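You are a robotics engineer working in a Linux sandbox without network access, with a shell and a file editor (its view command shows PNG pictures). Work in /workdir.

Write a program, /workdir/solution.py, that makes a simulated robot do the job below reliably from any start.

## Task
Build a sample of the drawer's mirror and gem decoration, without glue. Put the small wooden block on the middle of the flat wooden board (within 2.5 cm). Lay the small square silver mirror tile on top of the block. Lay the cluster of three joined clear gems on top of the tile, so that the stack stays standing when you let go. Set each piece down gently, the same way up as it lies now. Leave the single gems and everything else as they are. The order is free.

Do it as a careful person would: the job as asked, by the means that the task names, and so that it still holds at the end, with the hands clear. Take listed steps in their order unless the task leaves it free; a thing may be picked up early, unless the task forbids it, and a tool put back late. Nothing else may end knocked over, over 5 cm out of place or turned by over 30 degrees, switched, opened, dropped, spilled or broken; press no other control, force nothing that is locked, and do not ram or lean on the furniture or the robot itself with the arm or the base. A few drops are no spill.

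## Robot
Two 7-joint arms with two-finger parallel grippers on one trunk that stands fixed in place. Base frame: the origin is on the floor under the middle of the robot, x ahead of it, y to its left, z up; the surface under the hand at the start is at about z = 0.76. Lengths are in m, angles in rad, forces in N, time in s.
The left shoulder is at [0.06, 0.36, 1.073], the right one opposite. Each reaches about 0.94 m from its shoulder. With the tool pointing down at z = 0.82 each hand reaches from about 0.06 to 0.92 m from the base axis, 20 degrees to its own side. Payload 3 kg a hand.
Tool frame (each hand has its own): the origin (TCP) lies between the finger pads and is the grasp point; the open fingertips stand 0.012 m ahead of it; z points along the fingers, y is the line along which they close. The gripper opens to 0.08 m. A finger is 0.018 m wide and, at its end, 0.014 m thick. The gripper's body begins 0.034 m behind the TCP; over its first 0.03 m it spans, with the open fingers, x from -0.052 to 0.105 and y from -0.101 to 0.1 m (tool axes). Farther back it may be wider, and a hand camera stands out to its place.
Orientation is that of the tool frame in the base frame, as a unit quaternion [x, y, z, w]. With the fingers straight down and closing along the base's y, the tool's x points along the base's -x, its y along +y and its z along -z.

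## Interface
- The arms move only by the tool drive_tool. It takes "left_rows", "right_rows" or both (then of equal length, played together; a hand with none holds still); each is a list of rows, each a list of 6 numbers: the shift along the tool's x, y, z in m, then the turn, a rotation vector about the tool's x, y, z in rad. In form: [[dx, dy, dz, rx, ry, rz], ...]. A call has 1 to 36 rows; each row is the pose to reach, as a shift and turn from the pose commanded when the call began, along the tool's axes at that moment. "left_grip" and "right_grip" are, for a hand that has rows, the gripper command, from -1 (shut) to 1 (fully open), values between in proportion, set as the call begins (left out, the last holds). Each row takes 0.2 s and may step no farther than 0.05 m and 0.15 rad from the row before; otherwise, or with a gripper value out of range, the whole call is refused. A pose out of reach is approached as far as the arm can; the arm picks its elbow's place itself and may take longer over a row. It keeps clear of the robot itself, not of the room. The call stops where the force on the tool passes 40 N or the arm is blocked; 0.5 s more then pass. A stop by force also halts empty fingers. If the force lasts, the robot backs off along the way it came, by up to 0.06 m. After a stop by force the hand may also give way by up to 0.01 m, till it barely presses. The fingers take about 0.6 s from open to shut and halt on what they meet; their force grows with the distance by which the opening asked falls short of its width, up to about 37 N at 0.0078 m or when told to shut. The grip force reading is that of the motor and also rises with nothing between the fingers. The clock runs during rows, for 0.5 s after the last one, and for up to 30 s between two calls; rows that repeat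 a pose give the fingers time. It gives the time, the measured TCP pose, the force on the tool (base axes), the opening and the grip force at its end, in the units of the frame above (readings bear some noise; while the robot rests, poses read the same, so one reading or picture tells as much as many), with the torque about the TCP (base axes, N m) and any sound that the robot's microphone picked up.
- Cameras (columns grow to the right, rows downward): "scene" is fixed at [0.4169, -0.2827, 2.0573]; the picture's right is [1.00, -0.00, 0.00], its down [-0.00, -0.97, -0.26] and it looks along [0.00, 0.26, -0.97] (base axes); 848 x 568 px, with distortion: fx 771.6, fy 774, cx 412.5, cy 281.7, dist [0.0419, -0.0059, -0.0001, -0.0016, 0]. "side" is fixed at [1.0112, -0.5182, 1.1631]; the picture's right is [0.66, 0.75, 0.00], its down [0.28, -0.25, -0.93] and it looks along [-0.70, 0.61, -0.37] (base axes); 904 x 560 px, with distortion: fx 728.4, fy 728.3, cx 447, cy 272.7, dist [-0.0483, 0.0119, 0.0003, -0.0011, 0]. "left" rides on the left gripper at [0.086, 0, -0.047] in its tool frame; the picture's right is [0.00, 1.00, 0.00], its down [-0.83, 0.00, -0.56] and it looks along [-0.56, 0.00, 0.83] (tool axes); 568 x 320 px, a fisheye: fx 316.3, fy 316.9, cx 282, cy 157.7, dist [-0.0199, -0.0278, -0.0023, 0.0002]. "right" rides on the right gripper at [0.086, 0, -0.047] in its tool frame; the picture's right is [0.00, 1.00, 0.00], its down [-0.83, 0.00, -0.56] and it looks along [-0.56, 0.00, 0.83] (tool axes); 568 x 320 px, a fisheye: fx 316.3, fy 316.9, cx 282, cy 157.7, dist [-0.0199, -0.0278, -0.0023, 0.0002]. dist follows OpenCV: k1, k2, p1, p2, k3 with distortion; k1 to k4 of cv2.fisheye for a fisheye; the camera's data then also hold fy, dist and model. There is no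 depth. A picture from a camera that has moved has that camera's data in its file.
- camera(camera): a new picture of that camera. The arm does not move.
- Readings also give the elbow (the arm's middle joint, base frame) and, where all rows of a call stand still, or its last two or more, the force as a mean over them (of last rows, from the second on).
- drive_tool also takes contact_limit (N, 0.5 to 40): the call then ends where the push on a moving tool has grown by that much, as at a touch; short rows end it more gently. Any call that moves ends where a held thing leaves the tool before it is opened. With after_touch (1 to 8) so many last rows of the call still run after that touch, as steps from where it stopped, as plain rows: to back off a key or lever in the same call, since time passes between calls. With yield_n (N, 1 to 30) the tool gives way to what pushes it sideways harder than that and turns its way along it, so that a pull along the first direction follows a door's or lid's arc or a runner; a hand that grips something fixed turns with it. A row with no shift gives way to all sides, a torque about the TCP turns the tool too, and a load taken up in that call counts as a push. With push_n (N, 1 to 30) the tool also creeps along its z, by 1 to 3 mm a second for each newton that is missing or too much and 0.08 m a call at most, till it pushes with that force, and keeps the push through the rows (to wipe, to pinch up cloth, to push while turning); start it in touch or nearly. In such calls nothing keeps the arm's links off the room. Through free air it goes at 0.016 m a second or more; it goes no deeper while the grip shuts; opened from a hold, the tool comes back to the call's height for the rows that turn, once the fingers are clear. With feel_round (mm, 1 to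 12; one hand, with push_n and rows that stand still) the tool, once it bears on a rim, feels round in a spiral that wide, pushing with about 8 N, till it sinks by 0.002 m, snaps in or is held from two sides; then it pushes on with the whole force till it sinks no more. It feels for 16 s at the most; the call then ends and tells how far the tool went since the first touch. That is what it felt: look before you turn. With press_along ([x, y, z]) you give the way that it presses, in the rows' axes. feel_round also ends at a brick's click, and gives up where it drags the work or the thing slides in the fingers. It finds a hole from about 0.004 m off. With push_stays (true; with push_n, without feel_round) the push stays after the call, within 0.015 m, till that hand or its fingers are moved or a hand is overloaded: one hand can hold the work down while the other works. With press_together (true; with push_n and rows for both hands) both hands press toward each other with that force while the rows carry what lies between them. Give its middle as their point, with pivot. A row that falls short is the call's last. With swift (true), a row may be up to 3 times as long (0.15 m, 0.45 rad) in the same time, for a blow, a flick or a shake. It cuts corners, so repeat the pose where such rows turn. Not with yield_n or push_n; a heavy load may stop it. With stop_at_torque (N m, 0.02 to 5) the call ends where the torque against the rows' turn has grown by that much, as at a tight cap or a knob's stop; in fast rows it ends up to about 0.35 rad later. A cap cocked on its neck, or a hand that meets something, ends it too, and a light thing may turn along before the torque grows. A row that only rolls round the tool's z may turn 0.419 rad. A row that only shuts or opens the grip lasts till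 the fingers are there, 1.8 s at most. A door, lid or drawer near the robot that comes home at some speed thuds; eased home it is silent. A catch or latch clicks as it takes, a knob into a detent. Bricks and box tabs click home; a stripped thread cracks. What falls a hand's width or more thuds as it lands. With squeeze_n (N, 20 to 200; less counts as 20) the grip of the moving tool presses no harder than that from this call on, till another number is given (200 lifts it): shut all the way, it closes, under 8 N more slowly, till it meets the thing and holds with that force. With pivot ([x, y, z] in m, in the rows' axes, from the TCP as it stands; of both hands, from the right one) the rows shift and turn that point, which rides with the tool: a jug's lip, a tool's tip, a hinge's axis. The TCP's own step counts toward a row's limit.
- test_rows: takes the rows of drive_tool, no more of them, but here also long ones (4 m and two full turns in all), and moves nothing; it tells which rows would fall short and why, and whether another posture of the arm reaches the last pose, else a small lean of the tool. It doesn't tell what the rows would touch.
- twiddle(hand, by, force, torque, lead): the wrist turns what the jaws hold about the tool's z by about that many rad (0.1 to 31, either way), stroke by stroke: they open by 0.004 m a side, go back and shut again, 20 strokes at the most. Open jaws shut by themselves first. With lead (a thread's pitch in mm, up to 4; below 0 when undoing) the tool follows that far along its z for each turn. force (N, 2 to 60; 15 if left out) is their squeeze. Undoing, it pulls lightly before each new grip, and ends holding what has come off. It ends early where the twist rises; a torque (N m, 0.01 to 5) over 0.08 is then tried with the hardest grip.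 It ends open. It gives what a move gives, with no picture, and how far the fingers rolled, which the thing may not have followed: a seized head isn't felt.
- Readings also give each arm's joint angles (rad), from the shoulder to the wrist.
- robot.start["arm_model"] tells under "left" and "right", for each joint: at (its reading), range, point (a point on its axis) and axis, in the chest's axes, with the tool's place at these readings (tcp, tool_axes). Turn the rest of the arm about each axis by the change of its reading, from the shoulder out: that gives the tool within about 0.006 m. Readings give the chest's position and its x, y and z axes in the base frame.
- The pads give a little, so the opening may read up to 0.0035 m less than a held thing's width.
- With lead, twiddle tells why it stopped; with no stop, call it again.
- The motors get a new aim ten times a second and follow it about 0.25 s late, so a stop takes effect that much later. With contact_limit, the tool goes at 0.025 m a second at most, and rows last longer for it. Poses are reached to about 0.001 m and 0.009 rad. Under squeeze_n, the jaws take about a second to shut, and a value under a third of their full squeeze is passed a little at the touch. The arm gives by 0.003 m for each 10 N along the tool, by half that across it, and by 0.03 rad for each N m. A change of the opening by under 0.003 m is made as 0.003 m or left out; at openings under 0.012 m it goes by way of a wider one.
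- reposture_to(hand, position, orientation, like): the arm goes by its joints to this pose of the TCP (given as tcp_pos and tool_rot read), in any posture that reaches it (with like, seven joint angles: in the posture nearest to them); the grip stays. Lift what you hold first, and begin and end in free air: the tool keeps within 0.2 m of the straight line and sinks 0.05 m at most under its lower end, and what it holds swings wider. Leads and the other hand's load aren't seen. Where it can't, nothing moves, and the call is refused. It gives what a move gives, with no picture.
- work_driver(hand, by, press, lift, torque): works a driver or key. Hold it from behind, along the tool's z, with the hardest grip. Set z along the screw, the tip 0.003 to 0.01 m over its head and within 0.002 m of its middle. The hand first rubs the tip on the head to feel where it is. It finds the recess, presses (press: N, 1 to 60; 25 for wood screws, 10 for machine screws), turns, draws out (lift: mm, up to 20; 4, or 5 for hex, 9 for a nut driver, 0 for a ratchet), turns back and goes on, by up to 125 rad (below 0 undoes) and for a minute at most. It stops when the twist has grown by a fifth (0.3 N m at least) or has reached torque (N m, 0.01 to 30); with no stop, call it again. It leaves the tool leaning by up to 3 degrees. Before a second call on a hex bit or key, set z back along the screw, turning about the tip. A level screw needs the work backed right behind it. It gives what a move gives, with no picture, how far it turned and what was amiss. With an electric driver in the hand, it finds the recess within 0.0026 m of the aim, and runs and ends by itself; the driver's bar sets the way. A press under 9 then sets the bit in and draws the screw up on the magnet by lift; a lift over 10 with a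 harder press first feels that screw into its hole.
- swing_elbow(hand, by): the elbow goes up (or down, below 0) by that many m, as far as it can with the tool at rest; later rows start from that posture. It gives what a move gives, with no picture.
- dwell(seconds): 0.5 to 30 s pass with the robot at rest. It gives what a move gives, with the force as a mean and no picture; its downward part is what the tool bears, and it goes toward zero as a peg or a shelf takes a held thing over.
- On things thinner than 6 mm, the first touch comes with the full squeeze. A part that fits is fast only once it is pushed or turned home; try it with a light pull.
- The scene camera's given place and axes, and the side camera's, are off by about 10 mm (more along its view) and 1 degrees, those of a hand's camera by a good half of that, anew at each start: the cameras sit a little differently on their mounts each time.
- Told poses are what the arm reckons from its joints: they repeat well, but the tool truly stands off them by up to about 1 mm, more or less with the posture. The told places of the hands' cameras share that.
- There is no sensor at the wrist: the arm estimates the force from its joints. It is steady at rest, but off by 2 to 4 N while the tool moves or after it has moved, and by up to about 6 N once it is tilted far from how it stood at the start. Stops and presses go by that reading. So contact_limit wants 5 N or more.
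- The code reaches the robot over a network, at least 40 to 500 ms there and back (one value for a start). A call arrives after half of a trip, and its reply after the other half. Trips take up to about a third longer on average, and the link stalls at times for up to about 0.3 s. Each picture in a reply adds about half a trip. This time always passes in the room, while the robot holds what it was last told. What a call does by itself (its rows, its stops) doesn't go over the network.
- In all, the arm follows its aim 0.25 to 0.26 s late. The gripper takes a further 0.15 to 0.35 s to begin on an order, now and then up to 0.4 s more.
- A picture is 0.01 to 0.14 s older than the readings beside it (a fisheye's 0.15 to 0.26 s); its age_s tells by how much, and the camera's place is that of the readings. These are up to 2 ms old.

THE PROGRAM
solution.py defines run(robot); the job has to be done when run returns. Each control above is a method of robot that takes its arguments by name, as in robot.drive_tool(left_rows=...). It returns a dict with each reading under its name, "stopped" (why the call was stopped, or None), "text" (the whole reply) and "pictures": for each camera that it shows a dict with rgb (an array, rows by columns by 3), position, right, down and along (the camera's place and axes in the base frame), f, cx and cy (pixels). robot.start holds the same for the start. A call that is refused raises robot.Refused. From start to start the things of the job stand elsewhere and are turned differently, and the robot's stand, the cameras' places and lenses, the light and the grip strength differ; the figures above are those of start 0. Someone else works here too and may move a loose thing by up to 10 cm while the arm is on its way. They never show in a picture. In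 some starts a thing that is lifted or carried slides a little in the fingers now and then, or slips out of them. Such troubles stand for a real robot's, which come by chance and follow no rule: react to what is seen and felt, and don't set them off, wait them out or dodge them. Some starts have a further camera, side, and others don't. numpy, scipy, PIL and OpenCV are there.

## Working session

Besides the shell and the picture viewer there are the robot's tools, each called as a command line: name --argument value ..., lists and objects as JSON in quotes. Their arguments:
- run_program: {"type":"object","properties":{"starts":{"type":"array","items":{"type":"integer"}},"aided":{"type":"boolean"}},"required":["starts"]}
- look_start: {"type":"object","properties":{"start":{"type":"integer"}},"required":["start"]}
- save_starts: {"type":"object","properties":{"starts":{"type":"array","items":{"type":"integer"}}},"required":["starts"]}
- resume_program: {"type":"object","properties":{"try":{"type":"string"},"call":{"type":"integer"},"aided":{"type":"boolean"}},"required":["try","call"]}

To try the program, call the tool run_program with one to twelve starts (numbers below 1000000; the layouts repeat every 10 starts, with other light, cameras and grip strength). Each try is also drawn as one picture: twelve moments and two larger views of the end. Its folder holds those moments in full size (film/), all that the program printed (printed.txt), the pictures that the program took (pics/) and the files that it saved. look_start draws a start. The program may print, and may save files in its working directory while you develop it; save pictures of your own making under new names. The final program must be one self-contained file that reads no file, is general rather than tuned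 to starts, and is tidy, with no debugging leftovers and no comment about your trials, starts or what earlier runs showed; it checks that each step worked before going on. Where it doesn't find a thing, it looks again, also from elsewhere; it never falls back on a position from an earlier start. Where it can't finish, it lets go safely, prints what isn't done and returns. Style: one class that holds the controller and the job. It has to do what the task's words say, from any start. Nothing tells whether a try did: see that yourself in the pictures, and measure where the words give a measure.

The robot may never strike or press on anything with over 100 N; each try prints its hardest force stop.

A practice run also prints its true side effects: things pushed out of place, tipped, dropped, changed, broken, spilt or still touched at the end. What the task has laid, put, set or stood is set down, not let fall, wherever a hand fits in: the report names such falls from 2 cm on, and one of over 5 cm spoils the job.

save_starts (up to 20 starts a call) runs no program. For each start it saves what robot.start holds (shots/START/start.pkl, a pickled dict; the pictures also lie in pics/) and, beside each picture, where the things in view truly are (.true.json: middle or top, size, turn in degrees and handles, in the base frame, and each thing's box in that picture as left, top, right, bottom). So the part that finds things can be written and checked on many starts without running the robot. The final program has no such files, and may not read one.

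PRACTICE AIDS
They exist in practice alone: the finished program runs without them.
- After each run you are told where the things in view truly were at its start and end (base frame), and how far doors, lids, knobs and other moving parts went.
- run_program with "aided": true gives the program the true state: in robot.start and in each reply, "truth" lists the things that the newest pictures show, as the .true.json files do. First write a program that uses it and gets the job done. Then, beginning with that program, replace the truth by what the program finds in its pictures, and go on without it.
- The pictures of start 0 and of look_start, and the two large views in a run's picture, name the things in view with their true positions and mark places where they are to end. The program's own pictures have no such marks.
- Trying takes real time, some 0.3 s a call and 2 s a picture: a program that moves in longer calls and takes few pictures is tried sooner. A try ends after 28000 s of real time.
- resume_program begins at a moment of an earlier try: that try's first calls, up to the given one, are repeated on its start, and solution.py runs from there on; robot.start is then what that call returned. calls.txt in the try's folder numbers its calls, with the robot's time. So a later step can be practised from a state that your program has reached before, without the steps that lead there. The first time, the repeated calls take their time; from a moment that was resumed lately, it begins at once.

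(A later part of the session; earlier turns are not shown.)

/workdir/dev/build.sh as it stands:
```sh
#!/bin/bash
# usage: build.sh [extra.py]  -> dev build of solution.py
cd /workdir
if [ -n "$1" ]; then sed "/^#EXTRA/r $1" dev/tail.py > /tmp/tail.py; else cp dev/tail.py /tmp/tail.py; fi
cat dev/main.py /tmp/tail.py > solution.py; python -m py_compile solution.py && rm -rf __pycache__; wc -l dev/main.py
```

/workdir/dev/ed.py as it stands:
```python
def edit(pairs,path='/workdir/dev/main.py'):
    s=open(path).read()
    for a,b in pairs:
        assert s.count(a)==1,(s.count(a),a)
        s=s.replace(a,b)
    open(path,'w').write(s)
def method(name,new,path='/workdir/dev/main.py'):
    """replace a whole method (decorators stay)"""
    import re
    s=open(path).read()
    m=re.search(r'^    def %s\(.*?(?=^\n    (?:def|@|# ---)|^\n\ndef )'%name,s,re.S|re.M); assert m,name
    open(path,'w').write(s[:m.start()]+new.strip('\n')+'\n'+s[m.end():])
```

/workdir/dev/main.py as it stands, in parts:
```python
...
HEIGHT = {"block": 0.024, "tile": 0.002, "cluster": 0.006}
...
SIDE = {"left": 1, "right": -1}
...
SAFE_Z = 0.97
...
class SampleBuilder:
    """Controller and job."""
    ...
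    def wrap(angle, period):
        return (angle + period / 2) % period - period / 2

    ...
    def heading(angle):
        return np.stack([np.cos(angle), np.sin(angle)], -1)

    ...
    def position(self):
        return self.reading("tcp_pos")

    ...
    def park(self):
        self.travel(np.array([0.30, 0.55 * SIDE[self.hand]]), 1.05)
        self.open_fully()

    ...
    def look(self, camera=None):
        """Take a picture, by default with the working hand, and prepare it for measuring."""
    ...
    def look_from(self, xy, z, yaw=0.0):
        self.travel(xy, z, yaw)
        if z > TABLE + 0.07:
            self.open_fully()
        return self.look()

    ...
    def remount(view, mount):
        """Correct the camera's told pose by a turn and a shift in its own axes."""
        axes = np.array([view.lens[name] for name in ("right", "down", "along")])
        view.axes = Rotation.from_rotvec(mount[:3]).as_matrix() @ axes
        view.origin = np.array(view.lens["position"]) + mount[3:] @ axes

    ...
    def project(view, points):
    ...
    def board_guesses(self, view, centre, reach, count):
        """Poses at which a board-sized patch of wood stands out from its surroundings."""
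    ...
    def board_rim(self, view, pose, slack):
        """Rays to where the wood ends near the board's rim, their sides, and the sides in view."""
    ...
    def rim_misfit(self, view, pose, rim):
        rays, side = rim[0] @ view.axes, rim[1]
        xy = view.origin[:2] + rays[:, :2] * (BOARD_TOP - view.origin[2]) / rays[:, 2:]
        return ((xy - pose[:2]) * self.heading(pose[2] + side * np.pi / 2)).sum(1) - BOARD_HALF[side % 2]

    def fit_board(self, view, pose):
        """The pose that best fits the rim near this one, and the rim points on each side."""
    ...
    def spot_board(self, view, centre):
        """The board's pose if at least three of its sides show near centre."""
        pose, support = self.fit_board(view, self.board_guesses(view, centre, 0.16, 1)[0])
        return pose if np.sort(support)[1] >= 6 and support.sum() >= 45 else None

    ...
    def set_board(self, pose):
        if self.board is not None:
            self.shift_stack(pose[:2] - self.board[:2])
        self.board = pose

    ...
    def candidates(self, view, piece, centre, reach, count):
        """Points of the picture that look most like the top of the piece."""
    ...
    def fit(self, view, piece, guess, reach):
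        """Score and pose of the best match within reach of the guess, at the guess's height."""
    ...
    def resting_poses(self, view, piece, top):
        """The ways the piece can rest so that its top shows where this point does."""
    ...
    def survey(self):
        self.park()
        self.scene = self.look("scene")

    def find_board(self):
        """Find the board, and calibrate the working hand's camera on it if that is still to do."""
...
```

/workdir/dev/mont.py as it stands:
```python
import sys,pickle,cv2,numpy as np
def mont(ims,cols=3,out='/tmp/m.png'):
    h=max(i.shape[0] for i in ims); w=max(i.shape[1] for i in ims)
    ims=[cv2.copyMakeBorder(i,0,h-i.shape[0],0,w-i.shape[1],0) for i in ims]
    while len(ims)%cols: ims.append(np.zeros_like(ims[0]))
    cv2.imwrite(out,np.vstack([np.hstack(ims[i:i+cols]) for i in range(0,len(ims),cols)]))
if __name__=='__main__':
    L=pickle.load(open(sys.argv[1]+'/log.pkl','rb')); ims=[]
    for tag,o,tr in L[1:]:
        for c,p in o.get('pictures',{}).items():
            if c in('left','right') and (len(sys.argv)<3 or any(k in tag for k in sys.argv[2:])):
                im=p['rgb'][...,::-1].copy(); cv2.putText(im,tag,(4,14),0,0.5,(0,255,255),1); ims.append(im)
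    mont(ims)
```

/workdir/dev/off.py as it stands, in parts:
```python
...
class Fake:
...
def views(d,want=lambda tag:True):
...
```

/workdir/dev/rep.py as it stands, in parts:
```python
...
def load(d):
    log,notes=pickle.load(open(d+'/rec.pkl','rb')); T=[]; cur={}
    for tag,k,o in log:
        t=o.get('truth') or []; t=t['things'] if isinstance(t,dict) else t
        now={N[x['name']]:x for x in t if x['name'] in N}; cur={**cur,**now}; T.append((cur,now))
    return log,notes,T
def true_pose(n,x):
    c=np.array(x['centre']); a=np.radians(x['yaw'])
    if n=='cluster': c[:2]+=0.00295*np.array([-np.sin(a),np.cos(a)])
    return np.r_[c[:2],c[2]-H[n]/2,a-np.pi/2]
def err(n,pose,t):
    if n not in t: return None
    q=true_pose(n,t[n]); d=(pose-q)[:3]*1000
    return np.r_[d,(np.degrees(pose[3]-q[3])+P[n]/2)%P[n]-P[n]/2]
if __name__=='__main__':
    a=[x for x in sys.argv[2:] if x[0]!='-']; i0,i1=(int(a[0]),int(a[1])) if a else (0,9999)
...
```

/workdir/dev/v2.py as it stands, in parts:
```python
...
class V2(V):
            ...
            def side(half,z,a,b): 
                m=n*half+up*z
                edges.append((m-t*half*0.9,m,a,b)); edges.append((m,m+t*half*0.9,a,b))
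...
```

View /workdir/runs/008_start4/film.png

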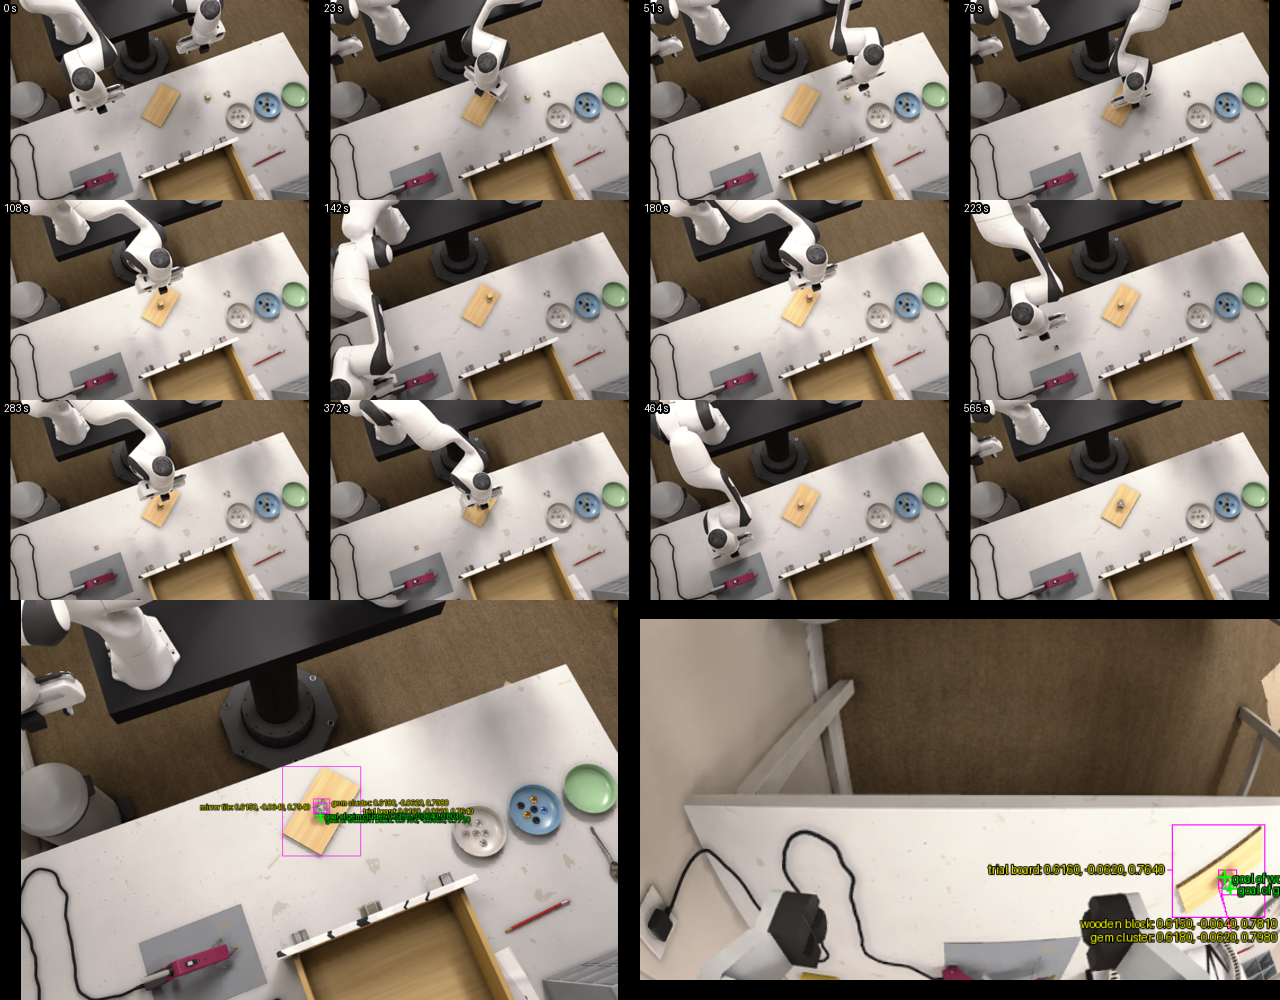

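```bash
cd /workdir; cat > dev/x_sweep.py <<'E'
    def build(s):
        s.hand='right'; s.park(); s.hand='left'; s.survey(); s.find_board()
        for hand in ('left','right'):
            if hand!=s.hand: s.park(); s.hand=hand; s.find_board()
            for x,y in ((0.30,0.13),(0.30,0.40),(0.46,0.40),(0.46,0.13),(0.62,0.13),(0.62,0.40),(0.76,0.36),(0.76,0.13)):
                try: s.sweeping(np.array([x,y*SIDE[hand]]))
                except RuntimeError as e: print(e)
        s.built=3
    def sweeping(self,xy): self.look_from(xy,SAFE_Z)
E
dev/build.sh dev/x_sweep.py
```

```text
951 dev/main.py
```

run_program --starts '[10,11,12,13,14,15,16,17,18,19]' --aided true

```text
start 10: the program ran to its end; ended at 213 s after 129 calls; force stops 0; side effects: none; picture: runs/009_start10/film.png
truly, at the start (base frame, m): wooden block middle [0.64, 0.292, 0.772], turned 8.0 degrees; trial board middle [0.522, 0.038, 0.764], turned -137.0 degrees; mirror tile middle [0.518, -0.268, 0.761], turned 168.0 degrees; gem cluster middle [0.452, 0.213, 0.763], turned 113.0 degrees; clear gem middle [0.728, 0.263, 0.767], turned -137.0 degrees; clear gem middle [0.736, 0.288, 0.767], turned 154.0 degrees; white dish middle [0.755, 0.275, 0.773], turned -90.0 degrees; clear gem middle [0.749, 0.247, 0.767], turned -8.0 degrees; clear gem middle [0.757, 0.271, 0.767], turned -133.0 degrees; clear gem middle [0.764, 0.293, 0.767], turned -67.0 degrees; black gem middle [0.732, 0.405, 0.767], turned 67.0 degrees; clear gem middle [0.785, 0.277, 0.767], turned -128.0 degrees; orange gem middle [0.73, 0.442, 0.767], turned 91.0 degrees; orange gem middle [0.759, 0.409, 0.767], turned -83.0 degrees; blue dish middle [0.755, 0.425, 0.773], turned -90.0 degrees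; black gem middle [0.752, 0.431, 0.767], turned -136.0 degrees
truly, at the end (base frame, m): wooden block middle [0.64, 0.292, 0.772], turned 8.0 degrees; trial board middle [0.522, 0.038, 0.764], turned -137.0 degrees; mirror tile middle [0.518, -0.268, 0.761], turned 168.0 degrees; gem cluster middle [0.452, 0.213, 0.763], turned 113.0 degrees
truly, parts that move: glue gun switch slides from 0 (shut) to 10 (open) mm: 0 at the start, 0 to 0 on the way, 0 at the end; glue gun trigger slides from 0 (shut) to 14 (open) mm: -0 at the start, -0 to -0 on the way, -0 at the end
Looking for the board: the left hand does not reach [0.25 0.26 0.97].
Looking for the board: the left hand does not reach [0.27 0.4  0.97].
Looking for the board: the left hand does not reach [0.25 0.24 0.97].
Looking for the board: the left hand does not reach [0.27 0.4  0.97].
the right hand does not reach [0.3  0.4  0.97]
the right hand does not reach [0.46 0.4  0.97]
the right hand does not reach [0.62 0.4  0.97]
the right hand does not reach [0.76 0.36 0.97]
the right hand does not reach [0.76 0.13 0.97]
Done: block, tile and cluster stand stacked on the middle of the board.
calls 130 pics 47 cpu 16

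start 11: the program ran to its end; ended at 137 s after 69 calls; force stops 0; side effects: none; picture: runs/009_start11/film.png
truly, at the start (base frame, m): wooden block middle [0.539, 0.427, 0.772], turned 133.0 degrees; trial board middle [0.605, 0.137, 0.764], turned -6.0 degrees; mirror tile middle [0.493, -0.065, 0.761], turned -163.0 degrees; gem cluster middle [0.608, 0.257, 0.763], turned -8.0 degrees; clear gem middle [0.728, 0.313, 0.767], turned -137.0 degrees; clear gem middle [0.736, 0.338, 0.767], turned 154.0 degrees; black gem middle [0.732, 0.455, 0.767], turned 67.0 degrees; orange gem middle [0.73, 0.492, 0.767], turned 91.0 degrees; white dish middle [0.755, 0.325, 0.773], turned -90.0 degrees; clear gem middle [0.749, 0.297, 0.767], turned -8.0 degrees; clear gem middle [0.757, 0.321, 0.767], turned -133.0 degrees; clear gem middle [0.764, 0.343, 0.767], turned -67.0 degrees; orange gem middle [0.759, 0.459, 0.767], turned -83.0 degrees; blue dish middle [0.755, 0.475, 0.773], turned -90.0 degrees; black gem middle [0.752, 0.481, 0.767], turned -136.0 degrees; clear gem middle [0.785, 0.327, 0.767], turned -128.0 degrees
truly, at the end (base frame, m): wooden block middle [0.539, 0.427, 0.772], turned 133.0 degrees; trial board middle [0.605, 0.137, 0.764], turned -6.0 degrees; mirror tile middle [0.493, -0.065, 0.761], turned -163.0 degrees; gem cluster middle [0.608, 0.257, 0.763], turned -8.0 degrees
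truly, parts that move: glue gun switch slides from 0 (shut) to 10 (open) mm: 0 at the start, 0 to 0 on the way, 0 at the end; glue gun trigger slides from 0 (shut) to 14 (open) mm: -0 at the start, -0 to -0 on the way, -0 at the end
Done: block, tile and cluster stand stacked on the middle of the board.
calls 70 pics 27 cpu 6

start 12: the program ran to its end; ended at 199 s after 120 calls; force stops 0; side effects: none; picture: runs/009_start12/film.png
truly, at the start (base frame, m): wooden block middle [0.584, 0.368, 0.772], turned -97.0 degrees; trial board middle [0.673, 0.028, 0.764], turned 162.0 degrees; mirror tile middle [0.657, -0.335, 0.761], turned 90.0 degrees; gem cluster middle [0.748, 0.151, 0.763], turned 76.0 degrees; clear gem middle [0.878, 0.313, 0.767], turned -137.0 degrees; clear gem middle [0.886, 0.338, 0.767], turned 154.0 degrees; clear gem middle [0.899, 0.297, 0.767], turned -8.0 degrees; white dish middle [0.905, 0.325, 0.773], turned -90.0 degrees; clear gem middle [0.907, 0.321, 0.767], turned -133.0 degrees
truly, at the end (base frame, m): wooden block middle [0.584, 0.368, 0.772], turned -97.0 degrees; trial board middle [0.673, 0.028, 0.764], turned 162.0 degrees; mirror tile middle [0.657, -0.335, 0.761], turned 90.0 degrees; gem cluster middle [0.748, 0.151, 0.763], turned 76.0 degrees; glue gun switch middle [0.955, -0.402, 0.887], slid to 0.0 (shut 0.0, open 0.01); glue stick middle [0.955, -0.452, 0.893], turned -90.0 degrees; hot glue gun middle [0.955, -0.428, 0.832], turned 90.0 degrees; glue gun trigger middle [0.955, -0.43, 0.808], slid to -0.0 (shut 0.0, open 0.014)
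truly, parts that move: glue gun switch slides from 0 (shut) to 10 (open) mm: 0 at the start, 0 to 0 on the way, 0 at the end; glue gun trigger slides from 0 (shut) to 14 (open) mm: -0 at the start, -0 to -0 on the way, -0 at the end
Looking for the board: the left hand does not reach [0.23 0.3  0.97].
Looking for the board: the left hand does not reach [0.23 0.3  0.97].
the left hand does not reach [ 0.3  -0.4   0.97]
the left hand does not reach [ 0.46 -0.4   0.97]
the left hand does not reach [ 0.62 -0.4   0.97]
the left hand does not reach [ 0.76 -0.36  0.97]
the left hand does not reach [ 0.76 -0.13  0.97]
The hand could not be parked: the left hand does not reach [ 0.63 -0.2   1.05].
Done: block, tile and cluster stand stacked on the middle of the board.
calls 121 pics 41 cpu 14

start 13: the program ran to its end; ended at 101 s after 69 calls; force stops 0; side effects: none; picture: runs/009_start13/film.png
truly, at the start (base frame, m): wooden block middle [0.636, 0.14, 0.772], turned -166.0 degrees; trial board middle [0.493, -0.04, 0.764], turned -73.0 degrees; mirror tile middle [0.44, -0.484, 0.761], turned -79.0 degrees; gem cluster middle [0.586, 0.114, 0.763], turned 166.0 degrees; clear gem middle [0.728, 0.213, 0.767], turned -137.0 degrees; clear gem middle [0.736, 0.238, 0.767], turned 155.0 degrees; white dish middle [0.755, 0.225, 0.773], turned -90.0 degrees; clear gem middle [0.757, 0.221, 0.767], turned -133.0 degrees; clear gem middle [0.749, 0.197, 0.767], turned -8.0 degrees; clear gem middle [0.764, 0.243, 0.767], turned -67.0 degrees; clear gem middle [0.785, 0.227, 0.767], turned -128.0 degrees; black gem middle [0.732, 0.355, 0.767], turned 67.0 degrees; orange gem middle [0.759, 0.359, 0.767], turned -83.0 degrees; blue dish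 middle [0.755, 0.375, 0.773], turned -90.0 degrees; orange gem middle [0.73, 0.392, 0.767], turned 91.0 degrees; black gem middle [0.752, 0.381, 0.767], turned -136.0 degrees
truly, at the end (base frame, m): wooden block middle [0.636, 0.14, 0.772], turned -166.0 degrees; trial board middle [0.493, -0.04, 0.764], turned -73.0 degrees; mirror tile middle [0.44, -0.484, 0.761], turned -79.0 degrees; gem cluster middle [0.586, 0.114, 0.763], turned 166.0 degrees
truly, parts that move: glue gun trigger slides from 0 (shut) to 14 (open) mm: -0 at the start, -0 to -0 on the way, -0 at the end; glue gun switch slides from 0 (shut) to 10 (open) mm: 0 at the start, 0 to 0 on the way, 0 at the end
Done: block, tile and cluster stand stacked on the middle of the board.
calls 70 pics 27 cpu 6

start 14: the program ran to its end; ended at 120 s after 67 calls; force stops 0; side effects: none; picture: runs/009_start14/film.png
truly, at the start (base frame, m): wooden block middle [0.661, 0.171, 0.772], turned -172.0 degrees; trial board middle [0.616, -0.062, 0.764], turned -51.0 degrees; mirror tile middle [0.701, -0.425, 0.761], turned -85.0 degrees; gem cluster middle [0.684, 0.273, 0.763], turned 104.0 degrees; clear gem middle [0.778, 0.263, 0.767], turned -137.0 degrees; clear gem middle [0.786, 0.288, 0.767], turned 154.0 degrees; clear gem middle [0.799, 0.247, 0.767], turned -8.0 degrees; white dish middle [0.805, 0.275, 0.773], turned -90.0 degrees; clear gem middle [0.807, 0.271, 0.767], turned -133.0 degrees; clear gem middle [0.814, 0.293, 0.767], turned -67.0 degrees; black gem middle [0.782, 0.405, 0.767], turned 67.0 degrees; clear gem middle [0.835, 0.277, 0.767], turned -128.0 degrees; orange gem middle [0.78, 0.442, 0.767], turned 91.0 degrees; orange gem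 middle [0.809, 0.409, 0.767], turned -83.0 degrees; blue dish middle [0.805, 0.425, 0.773], turned -90.0 degrees; black gem middle [0.802, 0.431, 0.767], turned -136.0 degrees
truly, at the end (base frame, m): wooden block middle [0.661, 0.171, 0.772], turned -172.0 degrees; trial board middle [0.616, -0.062, 0.764], turned -51.0 degrees; mirror tile middle [0.701, -0.425, 0.761], turned -85.0 degrees; gem cluster middle [0.684, 0.273, 0.763], turned 104.0 degrees
truly, parts that move: glue gun switch slides from 0 (shut) to 10 (open) mm: 0 at the start, 0 to 0 on the way, 0 at the end; glue gun trigger slides from 0 (shut) to 14 (open) mm: -0 at the start, -0 to -0 on the way, -0 at the end
Done: block, tile and cluster stand stacked on the middle of the board.
calls 68 pics 27 cpu 6

start 15: the program ran to its end; ended at 114 s after 69 calls; force stops 0; side effects: none; picture: runs/009_start15/film.png
truly, at the start (base frame, m): wooden block middle [0.438, 0.034, 0.772], turned 166.0 degrees; trial board middle [0.528, -0.058, 0.764], turned -86.0 degrees; mirror tile middle [0.434, -0.253, 0.761], turned 41.0 degrees; gem cluster middle [0.475, 0.146, 0.763], turned 167.0 degrees; glue gun switch middle [0.805, -0.452, 0.887], slid to 0.0 (shut 0.0, open 0.01); clear gem middle [0.728, 0.263, 0.767], turned -137.0 degrees; clear gem middle [0.749, 0.247, 0.767], turned -8.0 degrees; clear gem middle [0.736, 0.288, 0.767], turned 154.0 degrees; glue stick middle [0.805, -0.502, 0.893], turned -90.0 degrees; white dish middle [0.755, 0.275, 0.773], turned -90.0 degrees; clear gem middle [0.757, 0.271, 0.767], turned -133.0 degrees; hot glue gun middle [0.805, -0.478, 0.832], turned 90.0 degrees; clear gem middle [0.764, 0.293, 0.767], turned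 -67.0 degrees; clear gem middle [0.785, 0.277, 0.767], turned -128.0 degrees; glue gun trigger middle [0.805, -0.48, 0.808], slid to -0.0 (shut 0.0, open 0.014); silicone mat middle [0.805, -0.45, 0.761], turned -90.0 degrees
truly, at the end (base frame, m): wooden block middle [0.438, 0.034, 0.772], turned 166.0 degrees; trial board middle [0.528, -0.058, 0.764], turned -86.0 degrees; mirror tile middle [0.434, -0.253, 0.761], turned 41.0 degrees; gem cluster middle [0.475, 0.146, 0.763], turned 167.0 degrees
truly, parts that move: glue gun switch slides from 0 (shut) to 10 (open) mm: 0 at the start, 0 to 0 on the way, 0 at the end; glue gun trigger slides from 0 (shut) to 14 (open) mm: -0 at the start, -0 to -0 on the way, -0 at the end
Done: block, tile and cluster stand stacked on the middle of the board.
calls 70 pics 27 cpu 6

start 16: the program ran to its end; ended at 112 s after 68 calls; force stops 0; side effects: none; picture: runs/009_start16/film.png
truly, at the start (base frame, m): wooden block middle [0.562, 0.497, 0.772], turned -118.0 degrees; trial board middle [0.66, 0.05, 0.764], turned 14.0 degrees; mirror tile middle [0.496, -0.22, 0.761], turned 26.0 degrees; gem cluster middle [0.504, 0.289, 0.763], turned -173.0 degrees; glue gun switch middle [0.805, -0.402, 0.887], slid to 0.0 (shut 0.0, open 0.01); glue stick middle [0.805, -0.452, 0.893], turned -90.0 degrees; hot glue gun middle [0.805, -0.428, 0.832], turned 90.0 degrees; glue gun trigger middle [0.805, -0.43, 0.808], slid to -0.0 (shut 0.0, open 0.014); silicone mat middle [0.805, -0.4, 0.761], turned -90.0 degrees; trimmed drawer middle [1.007, 0.0, 0.841], turned -90.0 degrees; clear gem middle [0.728, 0.313, 0.767], turned -137.0 degrees; clear gem middle [0.736, 0.338, 0.767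], turned 155.0 degrees; black gem middle [0.732, 0.455, 0.767], turned 67.0 degrees; glue stick middle [0.952, -0.319, 0.769], turned 1.0 degrees; orange gem middle [0.73, 0.492, 0.767], turned 91.0 degrees; white dish middle [0.755, 0.325, 0.773], turned -90.0 degrees
truly, at the end (base frame, m): wooden block middle [0.562, 0.497, 0.772], turned -118.0 degrees; trial board middle [0.66, 0.05, 0.764], turned 14.0 degrees; mirror tile middle [0.496, -0.22, 0.761], turned 26.0 degrees; gem cluster middle [0.504, 0.289, 0.763], turned -173.0 degrees; hot glue gun plug middle [0.51, -0.938, 0.93], turned -180.0 degrees
truly, parts that move: glue gun switch slides from 0 (shut) to 10 (open) mm: 0 at the start, 0 to 0 on the way, 0 at the end; glue gun trigger slides from 0 (shut) to 14 (open) mm: -0 at the start, -0 to -0 on the way, -0 at the end
Done: block, tile and cluster stand stacked on the middle of the board.
calls 69 pics 27 cpu 6

start 17: the program ran to its end; ended at 198 s after 122 calls; force stops 0; side effects: none; picture: runs/009_start17/film.png
truly, at the start (base frame, m): wooden block middle [0.58, 0.473, 0.772], turned -15.0 degrees; trial board middle [0.579, -0.064, 0.764], turned -132.0 degrees; mirror tile middle [0.468, -0.327, 0.761], turned -69.0 degrees; gem cluster middle [0.49, 0.17, 0.763], turned -37.0 degrees; clear gem middle [0.728, 0.313, 0.767], turned -137.0 degrees; clear gem middle [0.736, 0.338, 0.767], turned 154.0 degrees; clear gem middle [0.749, 0.297, 0.767], turned -8.0 degrees; white dish middle [0.755, 0.325, 0.773], turned -90.0 degrees; clear gem middle [0.757, 0.321, 0.767], turned -133.0 degrees; clear gem middle [0.764, 0.343, 0.767], turned -67.0 degrees; glue gun switch middle [0.805, -0.402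, 0.887], slid to 0.0 (shut 0.0, open 0.01); clear gem middle [0.785, 0.327, 0.767], turned -128.0 degrees; black gem middle [0.732, 0.455, 0.767], turned 67.0 degrees; orange gem middle [0.73, 0.492, 0.767], turned 91.0 degrees; orange gem middle [0.759, 0.459, 0.767], turned -83.0 degrees; blue dish middle [0.755, 0.475, 0.773], turned -90.0 degrees
truly, at the end (base frame, m): wooden block middle [0.58, 0.473, 0.772], turned -15.0 degrees; trial board middle [0.579, -0.064, 0.764], turned -132.0 degrees; mirror tile middle [0.468, -0.327, 0.761], turned -69.0 degrees; gem cluster middle [0.49, 0.17, 0.763], turned -37.0 degrees; glue gun switch middle [0.805, -0.402, 0.887], slid to 0.0 (shut 0.0, open 0.01); glue stick middle [0.805, -0.452, 0.893], turned -90.0 degrees; hot glue gun middle [0.805, -0.428, 0.832], turned 90.0 degrees; glue gun trigger middle [0.805, -0.43, 0.808], slid to -0.0 (shut 0.0, open 0.014); silicone mat middle [0.805, -0.4, 0.761], turned -90.0 degrees; glue stick middle [0.952, -0.32, 0.769], turned 1.0 degrees; glue stick middle [0.966, -0.324, 0.769], turned 1.0 degrees; glue stick middle [0.98, -0.319, 0.769], turned 0.0 degrees; glue stick tray middle [0.98, -0.32, 0.771], turned -90.0 degrees; trimmed drawer middle [1.007, 0.0, 0.841], turned -90.0 degrees; hot glue gun plug middle [0.51, -0.938, 0.93], turned 180.0 degrees; glue stick middle [0.994, -0.322, 0.769], turned -1.0 degrees
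truly, parts that move: glue gun switch slides from 0 (shut) to 10 (open) mm: 0 at the start, 0 to 0 on the way, 0 at the end; glue gun trigger slides from 0 (shut) to 14 (open) mm: -0 at the start, -0 to -0 on the way, -0 at the end
Looking for the board: the left hand does not reach [0.21 0.52 0.97].
Looking for the board: the left hand does not reach [0.27 0.4  0.97].
the left hand does not reach [ 0.3  -0.4   0.97]
the left hand does not reach [ 0.46 -0.4   0.97]
the left hand does not reach [ 0.62 -0.4   0.97]
the left hand does not reach [ 0.76 -0.36  0.97]
the left hand does not reach [ 0.76 -0.13  0.97]
The hand could not be parked: the left hand does not reach [ 0.63 -0.2   1.05].
Done: block, tile and cluster stand stacked on the middle of the board.
calls 123 pics 42 cpu 14

start 18: the program ran to its end; ended at 113 s after 67 calls; force stops 0; side effects: none; picture: runs/009_start18/film.png
truly, at the start (base frame, m): wooden block middle [0.319, 0.321, 0.772], turned -165.0 degrees; trial board middle [0.445, -0.16, 0.764], turned 129.0 degrees; mirror tile middle [0.378, -0.315, 0.761], turned 59.0 degrees; gem cluster middle [0.456, 0.261, 0.763], turned -35.0 degrees; clear gem middle [0.578, 0.213, 0.767], turned -137.0 degrees; clear gem middle [0.586, 0.238, 0.767], turned 154.0 degrees; white dish middle [0.605, 0.225, 0.773], turned -90.0 degrees; clear gem middle [0.607, 0.221, 0.767], turned -133.0 degrees; clear gem middle [0.599, 0.197, 0.767], turned -8.0 degrees; clear gem middle [0.614, 0.243, 0.767], turned -67.0 degrees; clear gem middle [0.635, 0.227, 0.767], turned -128.0 degrees; black gem middle [0.582, 0.355, 0.767], turned 67.0 degrees; orange gem middle [0.609, 0.359, 0.767], turned -83.0 degrees; blue dish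 middle [0.605, 0.375, 0.773], turned -90.0 degrees; orange gem middle [0.58, 0.392, 0.767], turned 91.0 degrees; black gem middle [0.602, 0.381, 0.767], turned -136.0 degrees
truly, at the end (base frame, m): wooden block middle [0.319, 0.321, 0.772], turned -165.0 degrees; trial board middle [0.445, -0.16, 0.764], turned 129.0 degrees; mirror tile middle [0.378, -0.315, 0.761], turned 59.0 degrees; gem cluster middle [0.456, 0.261, 0.763], turned -35.0 degrees; glue stick middle [0.655, -0.552, 0.893], turned -90.0 degrees; glue gun switch middle [0.655, -0.502, 0.887], slid to 0.0 (shut 0.0, open 0.01); green dish middle [0.605, 0.525, 0.773], turned -90.0 degrees; hot glue gun middle [0.655, -0.528, 0.832], turned 90.0 degrees; orange gem middle [0.58, 0.392, 0.767], turned 91.0 degrees; glue gun trigger middle [0.655, -0.53, 0.808], slid to -0.0 (shut 0.0, open 0.014); black gem middle [0.582, 0.355, 0.767], turned 67.0 degrees; black gem middle [0.602, 0.381, 0.767], turned -136.0 degrees; blue gem middle [0.613, 0.402, 0.767], turned -90.0 degrees
truly, parts that move: glue gun switch slides from 0 (shut) to 10 (open) mm: 0 at the start, 0 to 0 on the way, 0 at the end; glue gun trigger slides from 0 (shut) to 14 (open) mm: -0 at the start, -0 to -0 on the way, -0 at the end; second right small parts cabinet drawer slides from 0 (shut) to 125 (open) mm: 0 at the start, 0 to 0 on the way, 0 at the end; top right small parts cabinet drawer slides from 0 (shut) to 125 (open) mm: 0 at the start, 0 to 0 on the way, 0 at the end; third right small parts cabinet drawer slides from 0 (shut) to 125 (open) mm: 0 at the start, 0 to 0 on the way, 0 at the end
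Done: block, tile and cluster stand stacked on the middle of the board.
calls 68 pics 27 cpu 6

start 19: the program ran to its end; ended at 103 s after 69 calls; force stops 0; side effects: none; picture: runs/009_start19/film.png
truly, at the start (base frame, m): wooden block middle [0.44, 0.295, 0.772], turned -107.0 degrees; trial board middle [0.571, -0.059, 0.764], turned 116.0 degrees; mirror tile middle [0.503, -0.212, 0.761], turned -133.0 degrees; gem cluster middle [0.591, 0.187, 0.763], turned 100.0 degrees; clear gem middle [0.728, 0.263, 0.767], turned -137.0 degrees; clear gem middle [0.736, 0.288, 0.767], turned 154.0 degrees; white dish middle [0.755, 0.275, 0.773], turned -90.0 degrees; clear gem middle [0.749, 0.247, 0.767], turned -8.0 degrees; clear gem middle [0.757, 0.271, 0.767], turned -133.0 degrees; black gem middle [0.732, 0.405, 0.767], turned 67.0 degrees; clear gem middle [0.764, 0.293, 0.767], turned -67.0 degrees; glue gun switch middle [0.805, -0.452, 0.887], slid to 0.0 (shut 0.0, open 0.01); orange gem middle [0.73, 0.442, 0.767], turned 91.0 degrees; orange gem middle [0.759, 0.409, 0.767], turned -83.0 degrees; clear gem middle [0.785, 0.277, 0.767], turned -128.0 degrees; blue dish middle [0.755, 0.425, 0.773], turned -90.0 degrees
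truly, at the end (base frame, m): wooden block middle [0.44, 0.295, 0.772], turned -107.0 degrees; trial board middle [0.571, -0.059, 0.764], turned 116.0 degrees; mirror tile middle [0.503, -0.212, 0.761], turned -133.0 degrees; gem cluster middle [0.591, 0.187, 0.763], turned 100.0 degrees
truly, parts that move: glue gun switch slides from 0 (shut) to 10 (open) mm: 0 at the start, 0 to 0 on the way, 0 at the end; glue gun trigger slides from 0 (shut) to 14 (open) mm: -0 at the start, -0 to -0 on the way, -0 at the end
Done: block, tile and cluster stand stacked on the middle of the board.
calls 70 pics 27 cpu 6
```

```bash
cd /workdir; for s in 10 12 17; do python dev/rep.py runs/009_start$s | grep cal | cut -c1-150; done; cat > /tmp/a.py <<'E'
import sys; sys.path.insert(0,'/workdir/dev')
from off import *
ims=[]
for s in (10,12,17):
    n=0
    for i,tag,b,v,t,now in views(f'/workdir/runs/009_start{s}',lambda t:'find_board' in t or 'survey' in t):
        n+=1
        if n>6: break
        if v.camera=='scene': print(s,'scene',b.board_guesses(v,M.WORK_CENTRE,M.WORK_REACH,3),b.board); continue
        g=b.board_guesses(v,b.board[:2],0.16,1)[0]; p,sup=b.fit_board(v,g); print(s,i,tag,g-b.board,sup)
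        if n in(2,3,6): ims.append(v.lens['rgb'][...,::-1].copy())
mont(ims)
log,_,_=load('/workdir/runs/009_start18')
seen={}
for _,_,o in log:
    t=o.get('truth') or []; t=t['things'] if isinstance(t,dict) else t
    for x in t: seen[x['name']]=(x['centre'],x.get('size'),x.get('foot_top_z'))
print({k:v for k,v in seen.items() if v[2] and v[2][1]>0.8})
E
python /tmp/a.py
```

```text
45 find_board/calibrate cal right True err [ 1.  -1.4]
72 find_board/calibrate cal left False
27 find_board/calibrate cal left True err [0.5 0.1]
59 find_board/calibrate cal right False
73 find_board/calibrate cal right False
90 find_board/calibrate cal right False
18 find_board/calibrate cal left True err [-0.5 -0.6]
50 find_board/calibrate cal right False
64 find_board/calibrate cal right False
80 find_board/calibrate cal right False
10 scene [array([0.54, 0.04, 0.7 ]), array([0.39, 0.3 , 1.57]), array([0.28, 0.26, 1.57])] [ 0.52  0.04 -2.39]
10 6 find_board/look [-0.01 -0.    3.09] [20  0  0 35]
10 8 find_board/look [-0.01  0.02  3.09] [ 0  0 19  0]
10 12 find_board/look [-0.01  0.01  3.09] [ 0 35  0 36]
10 14 find_board/look [-0.02  0.02  3.09] [20  2  0  0]
10 16 find_board/look [0.   0.01 3.09] [19  0  0 28]
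12 scene [array([0.26, 0.3 , 1.57]), array([0.51, 0.3 , 1.57]), array([0.51, 0.54, 1.57])] [0.67 0.03 2.83]
12 8 find_board/look [-0.    0.   -0.03] [ 6 26  0 23]
12 10 find_board/look [ 0.01  0.02 -0.03] [0 0 0 0]
12 12 find_board/look [-0.    0.   -0.03] [14 25  0 36]
12 14 find_board/look [-0.    0.   -0.03] [1 5 0 6]
12 16 find_board/look [ 0.    0.   -0.03] [20 36 20 36]
17 scene [array([ 0.56, -0.04,  0.87]), array([0.34, 0.57, 1.57]), array([0.34, 0.38, 1.57])] [ 0.58 -0.06 -2.3 ]
17 7 find_board/look [0.   0.   3.18] [20 36 19 36]
17 10 find_board/calibrate/look [0.   0.   3.18] [20 32 16 36]
17 13 find_board/calibrate/look [0.   0.   3.18] [20 36 20 36]
17 15 find_board/calibrate/look [0.   0.   3.18] [20 35  0 31]
17 18 find_board/calibrate/look [0.   0.   3.18] [20 25 11 36]
{'glue stick': ([0.655, -0.552, 0.893], [0.011, 0.011, 0.1], [0.859, 0.927]), 'hot glue gun': ([0.655, -0.528, 0.832], [0.238, 0.074, 0.142], [0.761, 0.903]), 'trimmed drawer': ([0.857, -0.1, 0.841], [0.45, 0.367, 0.161], [0.76, 0.921])}
```

View /tmp/m.png

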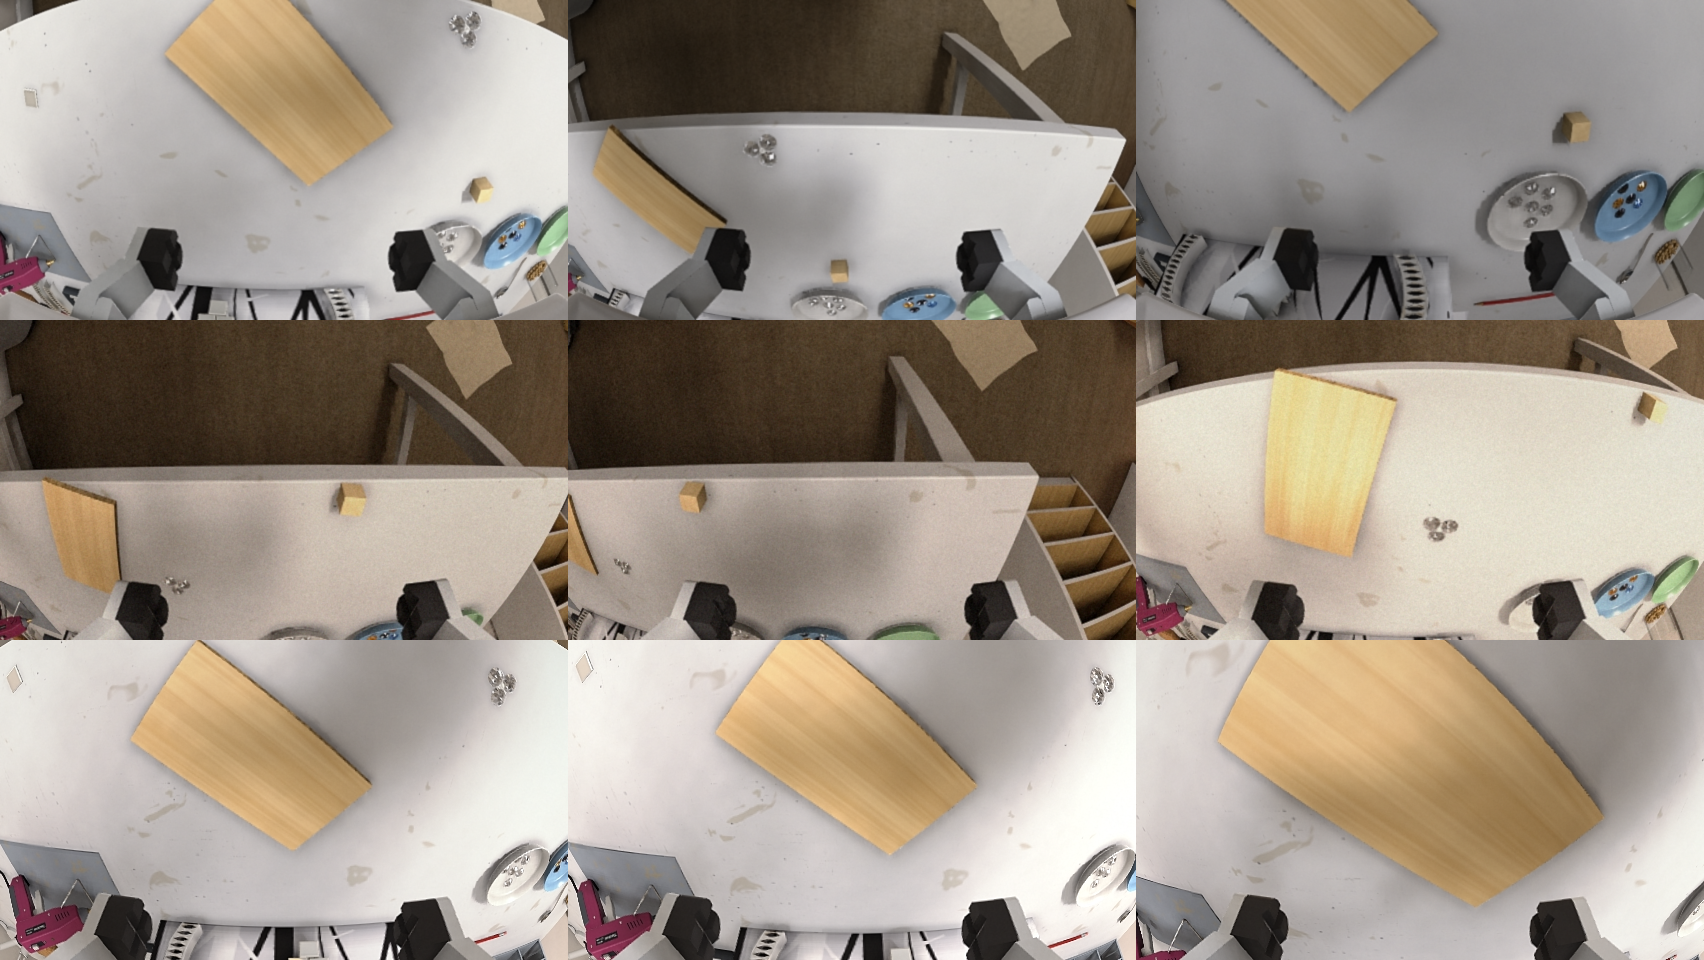

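```bash
cd /workdir; python - <<'E'
import sys; sys.path.insert(0,'/workdir/dev')
from ed import *
method('fit_board','''
    def solve_board(self, views, rims, pose, mount=None):
        """The board's pose that fits the rims best; given a first guess of it, the mount as well."""
        def misfits(unknowns):
            if mount is not None:
                for view in views:
                    self.remount(view, unknowns[3:])
            errors = [self.rim_misfit(view, unknowns[:3], rim) / 0.0005 for view, rim in zip(views, rims)]
            return np.concatenate([*errors, (unknowns[:3] - pose) * [20, 20, 2], unknowns[3:] / 0.008])

        start = pose if mount is None else np.r_[pose, mount]
        unknowns = least_squares(misfits, start, loss="soft_l1", x_scale=0.01).x
        misfits(unknowns)
        return unknowns[:3], None if mount is None else unknowns[3:]

    def fit_board(self, view, pose):
        """The pose that best fits the rim near this one, and the rim points found on each side."""
        mount = None if view.camera in self.mounts else np.zeros(6)
        for slack in (0.018, 0.008, 0.003):
            rim = self.board_rim(view, pose, slack)
            pose, mount = self.solve_board([view], [rim], pose, mount)
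        on_rim = abs(self.rim_misfit(view, pose, rim)) < 0.002
        return pose, np.bincount(rim[1][on_rim], minlength=4)
''')
method('calibrate','''
    def calibrate(self, board):
        """Find how the hand's camera truly sits from several views of the board."""
        views, rims = [], []
        for yaw, z, back in ((0.0, 0.95, 0.03), (-1.0, 0.93, 0.02), (1.0, 0.93, 0.02), (0.0, 0.86, 0.0)):
            view = self.look_from(board[:2] - back * self.heading(yaw), z, yaw)
            pose = self.spot_board(view, board[:2])
            if pose is not None:
                board = np.r_[pose[:2], board[2] + self.wrap(pose[2] - board[2], np.pi)]
                views.append(view)
                rims.append(self.board_rim(view, board, 0.003))
        if len(views) < 3:
            return False
        mount = np.zeros(6)
        for _ in range(3):
            board, mount = self.solve_board(views, rims, board, mount)
            errors = [self.rim_misfit(view, board, rim) for view, rim in zip(views, rims)]
            rims = [self.board_rim(view, board, 0.002) for view in views]
        if any(len(error) < 30 or np.median(abs(error)) > 0.0007 for error in errors):
            return False
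        self.mounts[self.hand] = mount
        self.set_board(board)
        return True
''')
E
cat > dev/t6.py <<'E'
# recalibrate offline on all recorded calibration series
import sys; sys.path.insert(0,'/workdir/dev')
from off import *
for d in sorted(sum([glob.glob(p) for p in sys.argv[1:]],[])):
    log,notes,T=load(d); series=[]; cur=[]
    for i,(tag,k,o) in enumerate(log):
        if 'time_s' in o: st=o
        if 'camera' in k:
            if 'calibrate' in tag: cur.append((k['camera'],o,st,T[i][0]))
            if len(cur)==4: series.append(cur); cur=[]
    for S in series:
        r=Fake(); r.start=log[0][2]; b=M.SampleBuilder(r); b.hand=S[0][0]; it=iter(S); sup=[]
        def lf(*a):
            c,o,st,t=next(it); b.readings=st; r.reply=o; return b.look()
        b.look_from=lf; fb=b.fit_board
        def fb2(v,p): q=fb(v,p); sup.append(int(q[1].sum())); return q
        b.fit_board=fb2
        t=S[-1][3]['board']; ok=b.calibrate(np.r_[t['centre'][:2],np.radians(t['yaw'])]+0.01)
        m=b.mounts.get(b.hand)
        print(d[-7:],b.hand,ok,sup,*((np.degrees(m[:3]).round(1),(m[3:]*1000).round(),'err',((b.board[:2]-t['centre'][:2])*1000).round(1)) if ok else ()))
E
python dev/t6.py 'runs/009*' 'runs/008*'
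```

```text
_start2 left True [101, 99, 112, 83] [0.3 0.1 0.1] [ 2.  2. -4.] err [0.1 0.1]
_start2 right True [102, 98, 112, 84] [0.2 0.4 0.2] [ 4.  7. -4.] err [-1.4 -0. ]
_start4 left True [105, 89, 107, 95] [ 0.5 -0.2  0.2] [-5.  0.  6.] err [-1.   0.3]
_start4 right True [108, 88, 112, 95] [0.1 0.4 0.3] [ 2.  5. -1.] err [ 0.2 -1.4]
start10 right True [103, 112, 91, 94] [-0.4 -0.1  0.1] [-3.  2. -4.] err [ 1.  -1.3]
start10 left True [106, 112, 87, 96] [-0.1 -0.4 -0. ] [ -3.   7. -14.] err [-0.8 -0.6]
start11 left True [91, 101, 112, 85] [-0.1 -0.2 -0.1] [ 2. -1. -3.] err [ 0.1 -1. ]
start11 right True [97, 105, 106, 87] [-0.  -0.8 -0.4] [-6.  3. -7.] err [1.3 1.1]
start12 left True [95, 99, 112, 80] [-0.2 -0.  -0.3] [-0. -0.  2.] err [0.5 0.1]
start12 right True [94, 93, 112, 77] [ 0.1 -0.2 -0. ] [ 7. -3. 10.] err [-2.2  0.9]
start12 right True [95, 93, 112, 79] [ 0.1 -0.4  0.4] [ 6. -3. 10.] err [-2.1  0.6]
start12 right True [95, 93, 112, 77] [ 0.1 -0.2 -0.1] [ 6. -3. 10.] err [-2.1  0.6]
start13 left True [112, 90, 101, 107] [ 0.8  0.4 -0. ] [ 5.  1. -5.] err [0.2 2.2]
start13 right True [112, 89, 106, 97] [-0.2  0.3 -0. ] [ 4. -5.  9.] err [-1.5  0.5]
start14 left True [108, 88, 107, 95] [ 0.7 -0.4  0.3] [-1.  6. -1.] err [ 1.6 -1.9]
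start14 right True [106, 87, 112, 91] [-0.4 -0.1 -0.4] [4. 0. 1.] err [1.1 0.8]
start15 left True [112, 96, 96, 112] [-0.   0.3  0.4] [1. 1. 5.] err [0.1 0.8]
start15 right True [112, 101, 96, 112] [-0.3 -0.1  1.1] [-7.  1. -2.] err [-0.9 -1. ]
start16 left True [95, 112, 96, 79] [-0.1 -0.2 -0.2] [-2.  4.  5.] err [-0. -1.]
start16 right True [100, 112, 95, 82] [ 0.5  0.2 -0.1] [-2.  3. -4.] err [1.1 0.9]
start17 left True [104, 112, 86, 90] [ 0.7  0.1 -0. ] [4. 1. 8.] err [-0.5 -0.6]
start17 right True [101, 112, 82, 87] [0.3 0.9 0.3] [-6.  1. 12.] err [1.9 0.1]
start17 right True [101, 112, 82, 88] [0.4 0.9 0.4] [-7.  1. 12.] err [ 1.9 -0. ]
start17 right True [102, 112, 82, 88] [0.5 0.8 0.5] [-7.  1. 12.] err [1.9 0.1]
start18 left True [107, 88, 112, 95] [ 0.1 -0.6  0.2] [-0.  3. -4.] err [-0.1 -1. ]
start18 right True [106, 87, 112, 93] [ 0.3 -1.   0.3] [ 0.  5. -2.] err [0.2 0.2]
start19 left True [112, 87, 112, 91] [0.1 0.1 0.2] [ 7. -8.  1.] err [ 0.9 -0.6]
start19 right True [112, 89, 106, 101] [ 0.1  0.7 -0.4] [ 3.  1. -5.] err [0.3 1.7]
```

```bash
cd /workdir; cat > dev/t7.py <<'E'
import sys; sys.path.insert(0,'/workdir/dev')
from off import *
from multiprocessing import Pool
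cv2.setNumThreads(1)
def job(d):
    R=[]
    for i,tag,b,v,t,now in views(d,lambda t:'sweeping' in t):
        if b.hand not in b.mounts: continue
        c=b.position[:2]+[0.055,0]
        for piece in M.PIECES:
            b.built=0
            rank=None
            for k,top in enumerate(b.candidates(v,piece,c,0.16,4)):
                for g in b.resting_poses(v,piece,top):
                    if g[2]>M.BOARD_TOP+0.001: continue
                    sc,p=b.fit(v,piece,g,0.006); e=err(piece,p,t); ok=e is not None and np.hypot(*e[:2])<6
                    if ok and rank is None: rank=k
                    px=b.project(v,p[:3]+[0,0,M.HEIGHT[piece]/2]); crop=cv2.getRectSubPix(v.lens['rgb'],(80,80),tuple(map(float,px)))
                    R.append(dict(d=d,i=i,piece=piece,ok=ok,score=sc,pose=p,crop=crop,rank=k,rel=p[:2]-b.position[:2]))
            if piece in t:
                q=true_pose(piece,t[piece]); rel=q[:2]-b.position[:2]
                if -0.045<rel[0]<0.17 and abs(rel[1])<0.155 and rank is None:
                    px=b.project(v,q[:3]); crop=cv2.getRectSubPix(v.lens['rgb'],(80,80),tuple(map(float,px)))
                    R.append(dict(d=d,i=i,piece=piece,ok='missed',score=b.fit(v,piece,q,0.002)[0],pose=q,crop=crop,rank=9,rel=rel))
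    return R
if __name__=='__main__':
    R=sum(Pool(2).map(job,sorted(glob.glob('runs/009*'))),[]); pickle.dump(R,open('/tmp/R.pkl','wb'))
    ims=[]
    for piece in M.PIECES:
        tr=sorted([r for r in R if r['piece']==piece and r['ok'] is True],key=lambda r:r['score']); fa=sorted([r for r in R if r['piece']==piece and r['ok'] is False],key=lambda r:-r['score']); mi=[r for r in R if r['piece']==piece and r['ok']=='missed']
        print(piece,'true',len(tr),np.array([r['score'] for r in tr[:8]]),np.median([r['score'] for r in tr]),'ranks',np.bincount([r['rank'] for r in tr]),'false',np.array([r['score'] for r in fa[:12]]),'>.48:',sum(r['score']>.48 for r in fa),'missed',[(round(r['score'],2),r['rel'].round(2)) for r in mi])
        for row in ((mi+tr)[:10],fa[:10]):
            for r in row:
                im=cv2.resize(r['crop'][...,::-1],None,fx=2,fy=2,interpolation=cv2.INTER_CUBIC); cv2.putText(im,'%s %.2f'%(str(r['ok'])[0],r['score']),(2,12),0,0.45,(0,0,255),1); ims.append(im)
    mont(ims,10)
E
time python dev/t7.py
```

```text
block true 0 [] nan ranks [] false [] >.48: 0 missed []
tile true 0 [] nan ranks [] false [] >.48: 0 missed []
cluster true 0 [] nan ranks [] false [] >.48: 0 missed [(np.float64(0.52), array([ 0.06, -0.13]))]
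numpy/_core/fromnumeric.py:3860: RuntimeWarning: Mean of empty slice.
  return _methods._mean(a, axis=axis, dtype=dtype,
numpy/_core/_methods.py:144: RuntimeWarning: invalid value encountered in scalar divide
  ret = ret.dtype.type(ret / rcount)

real	4m0.759s
user	6m41.732s
sys	0m1.270s
```

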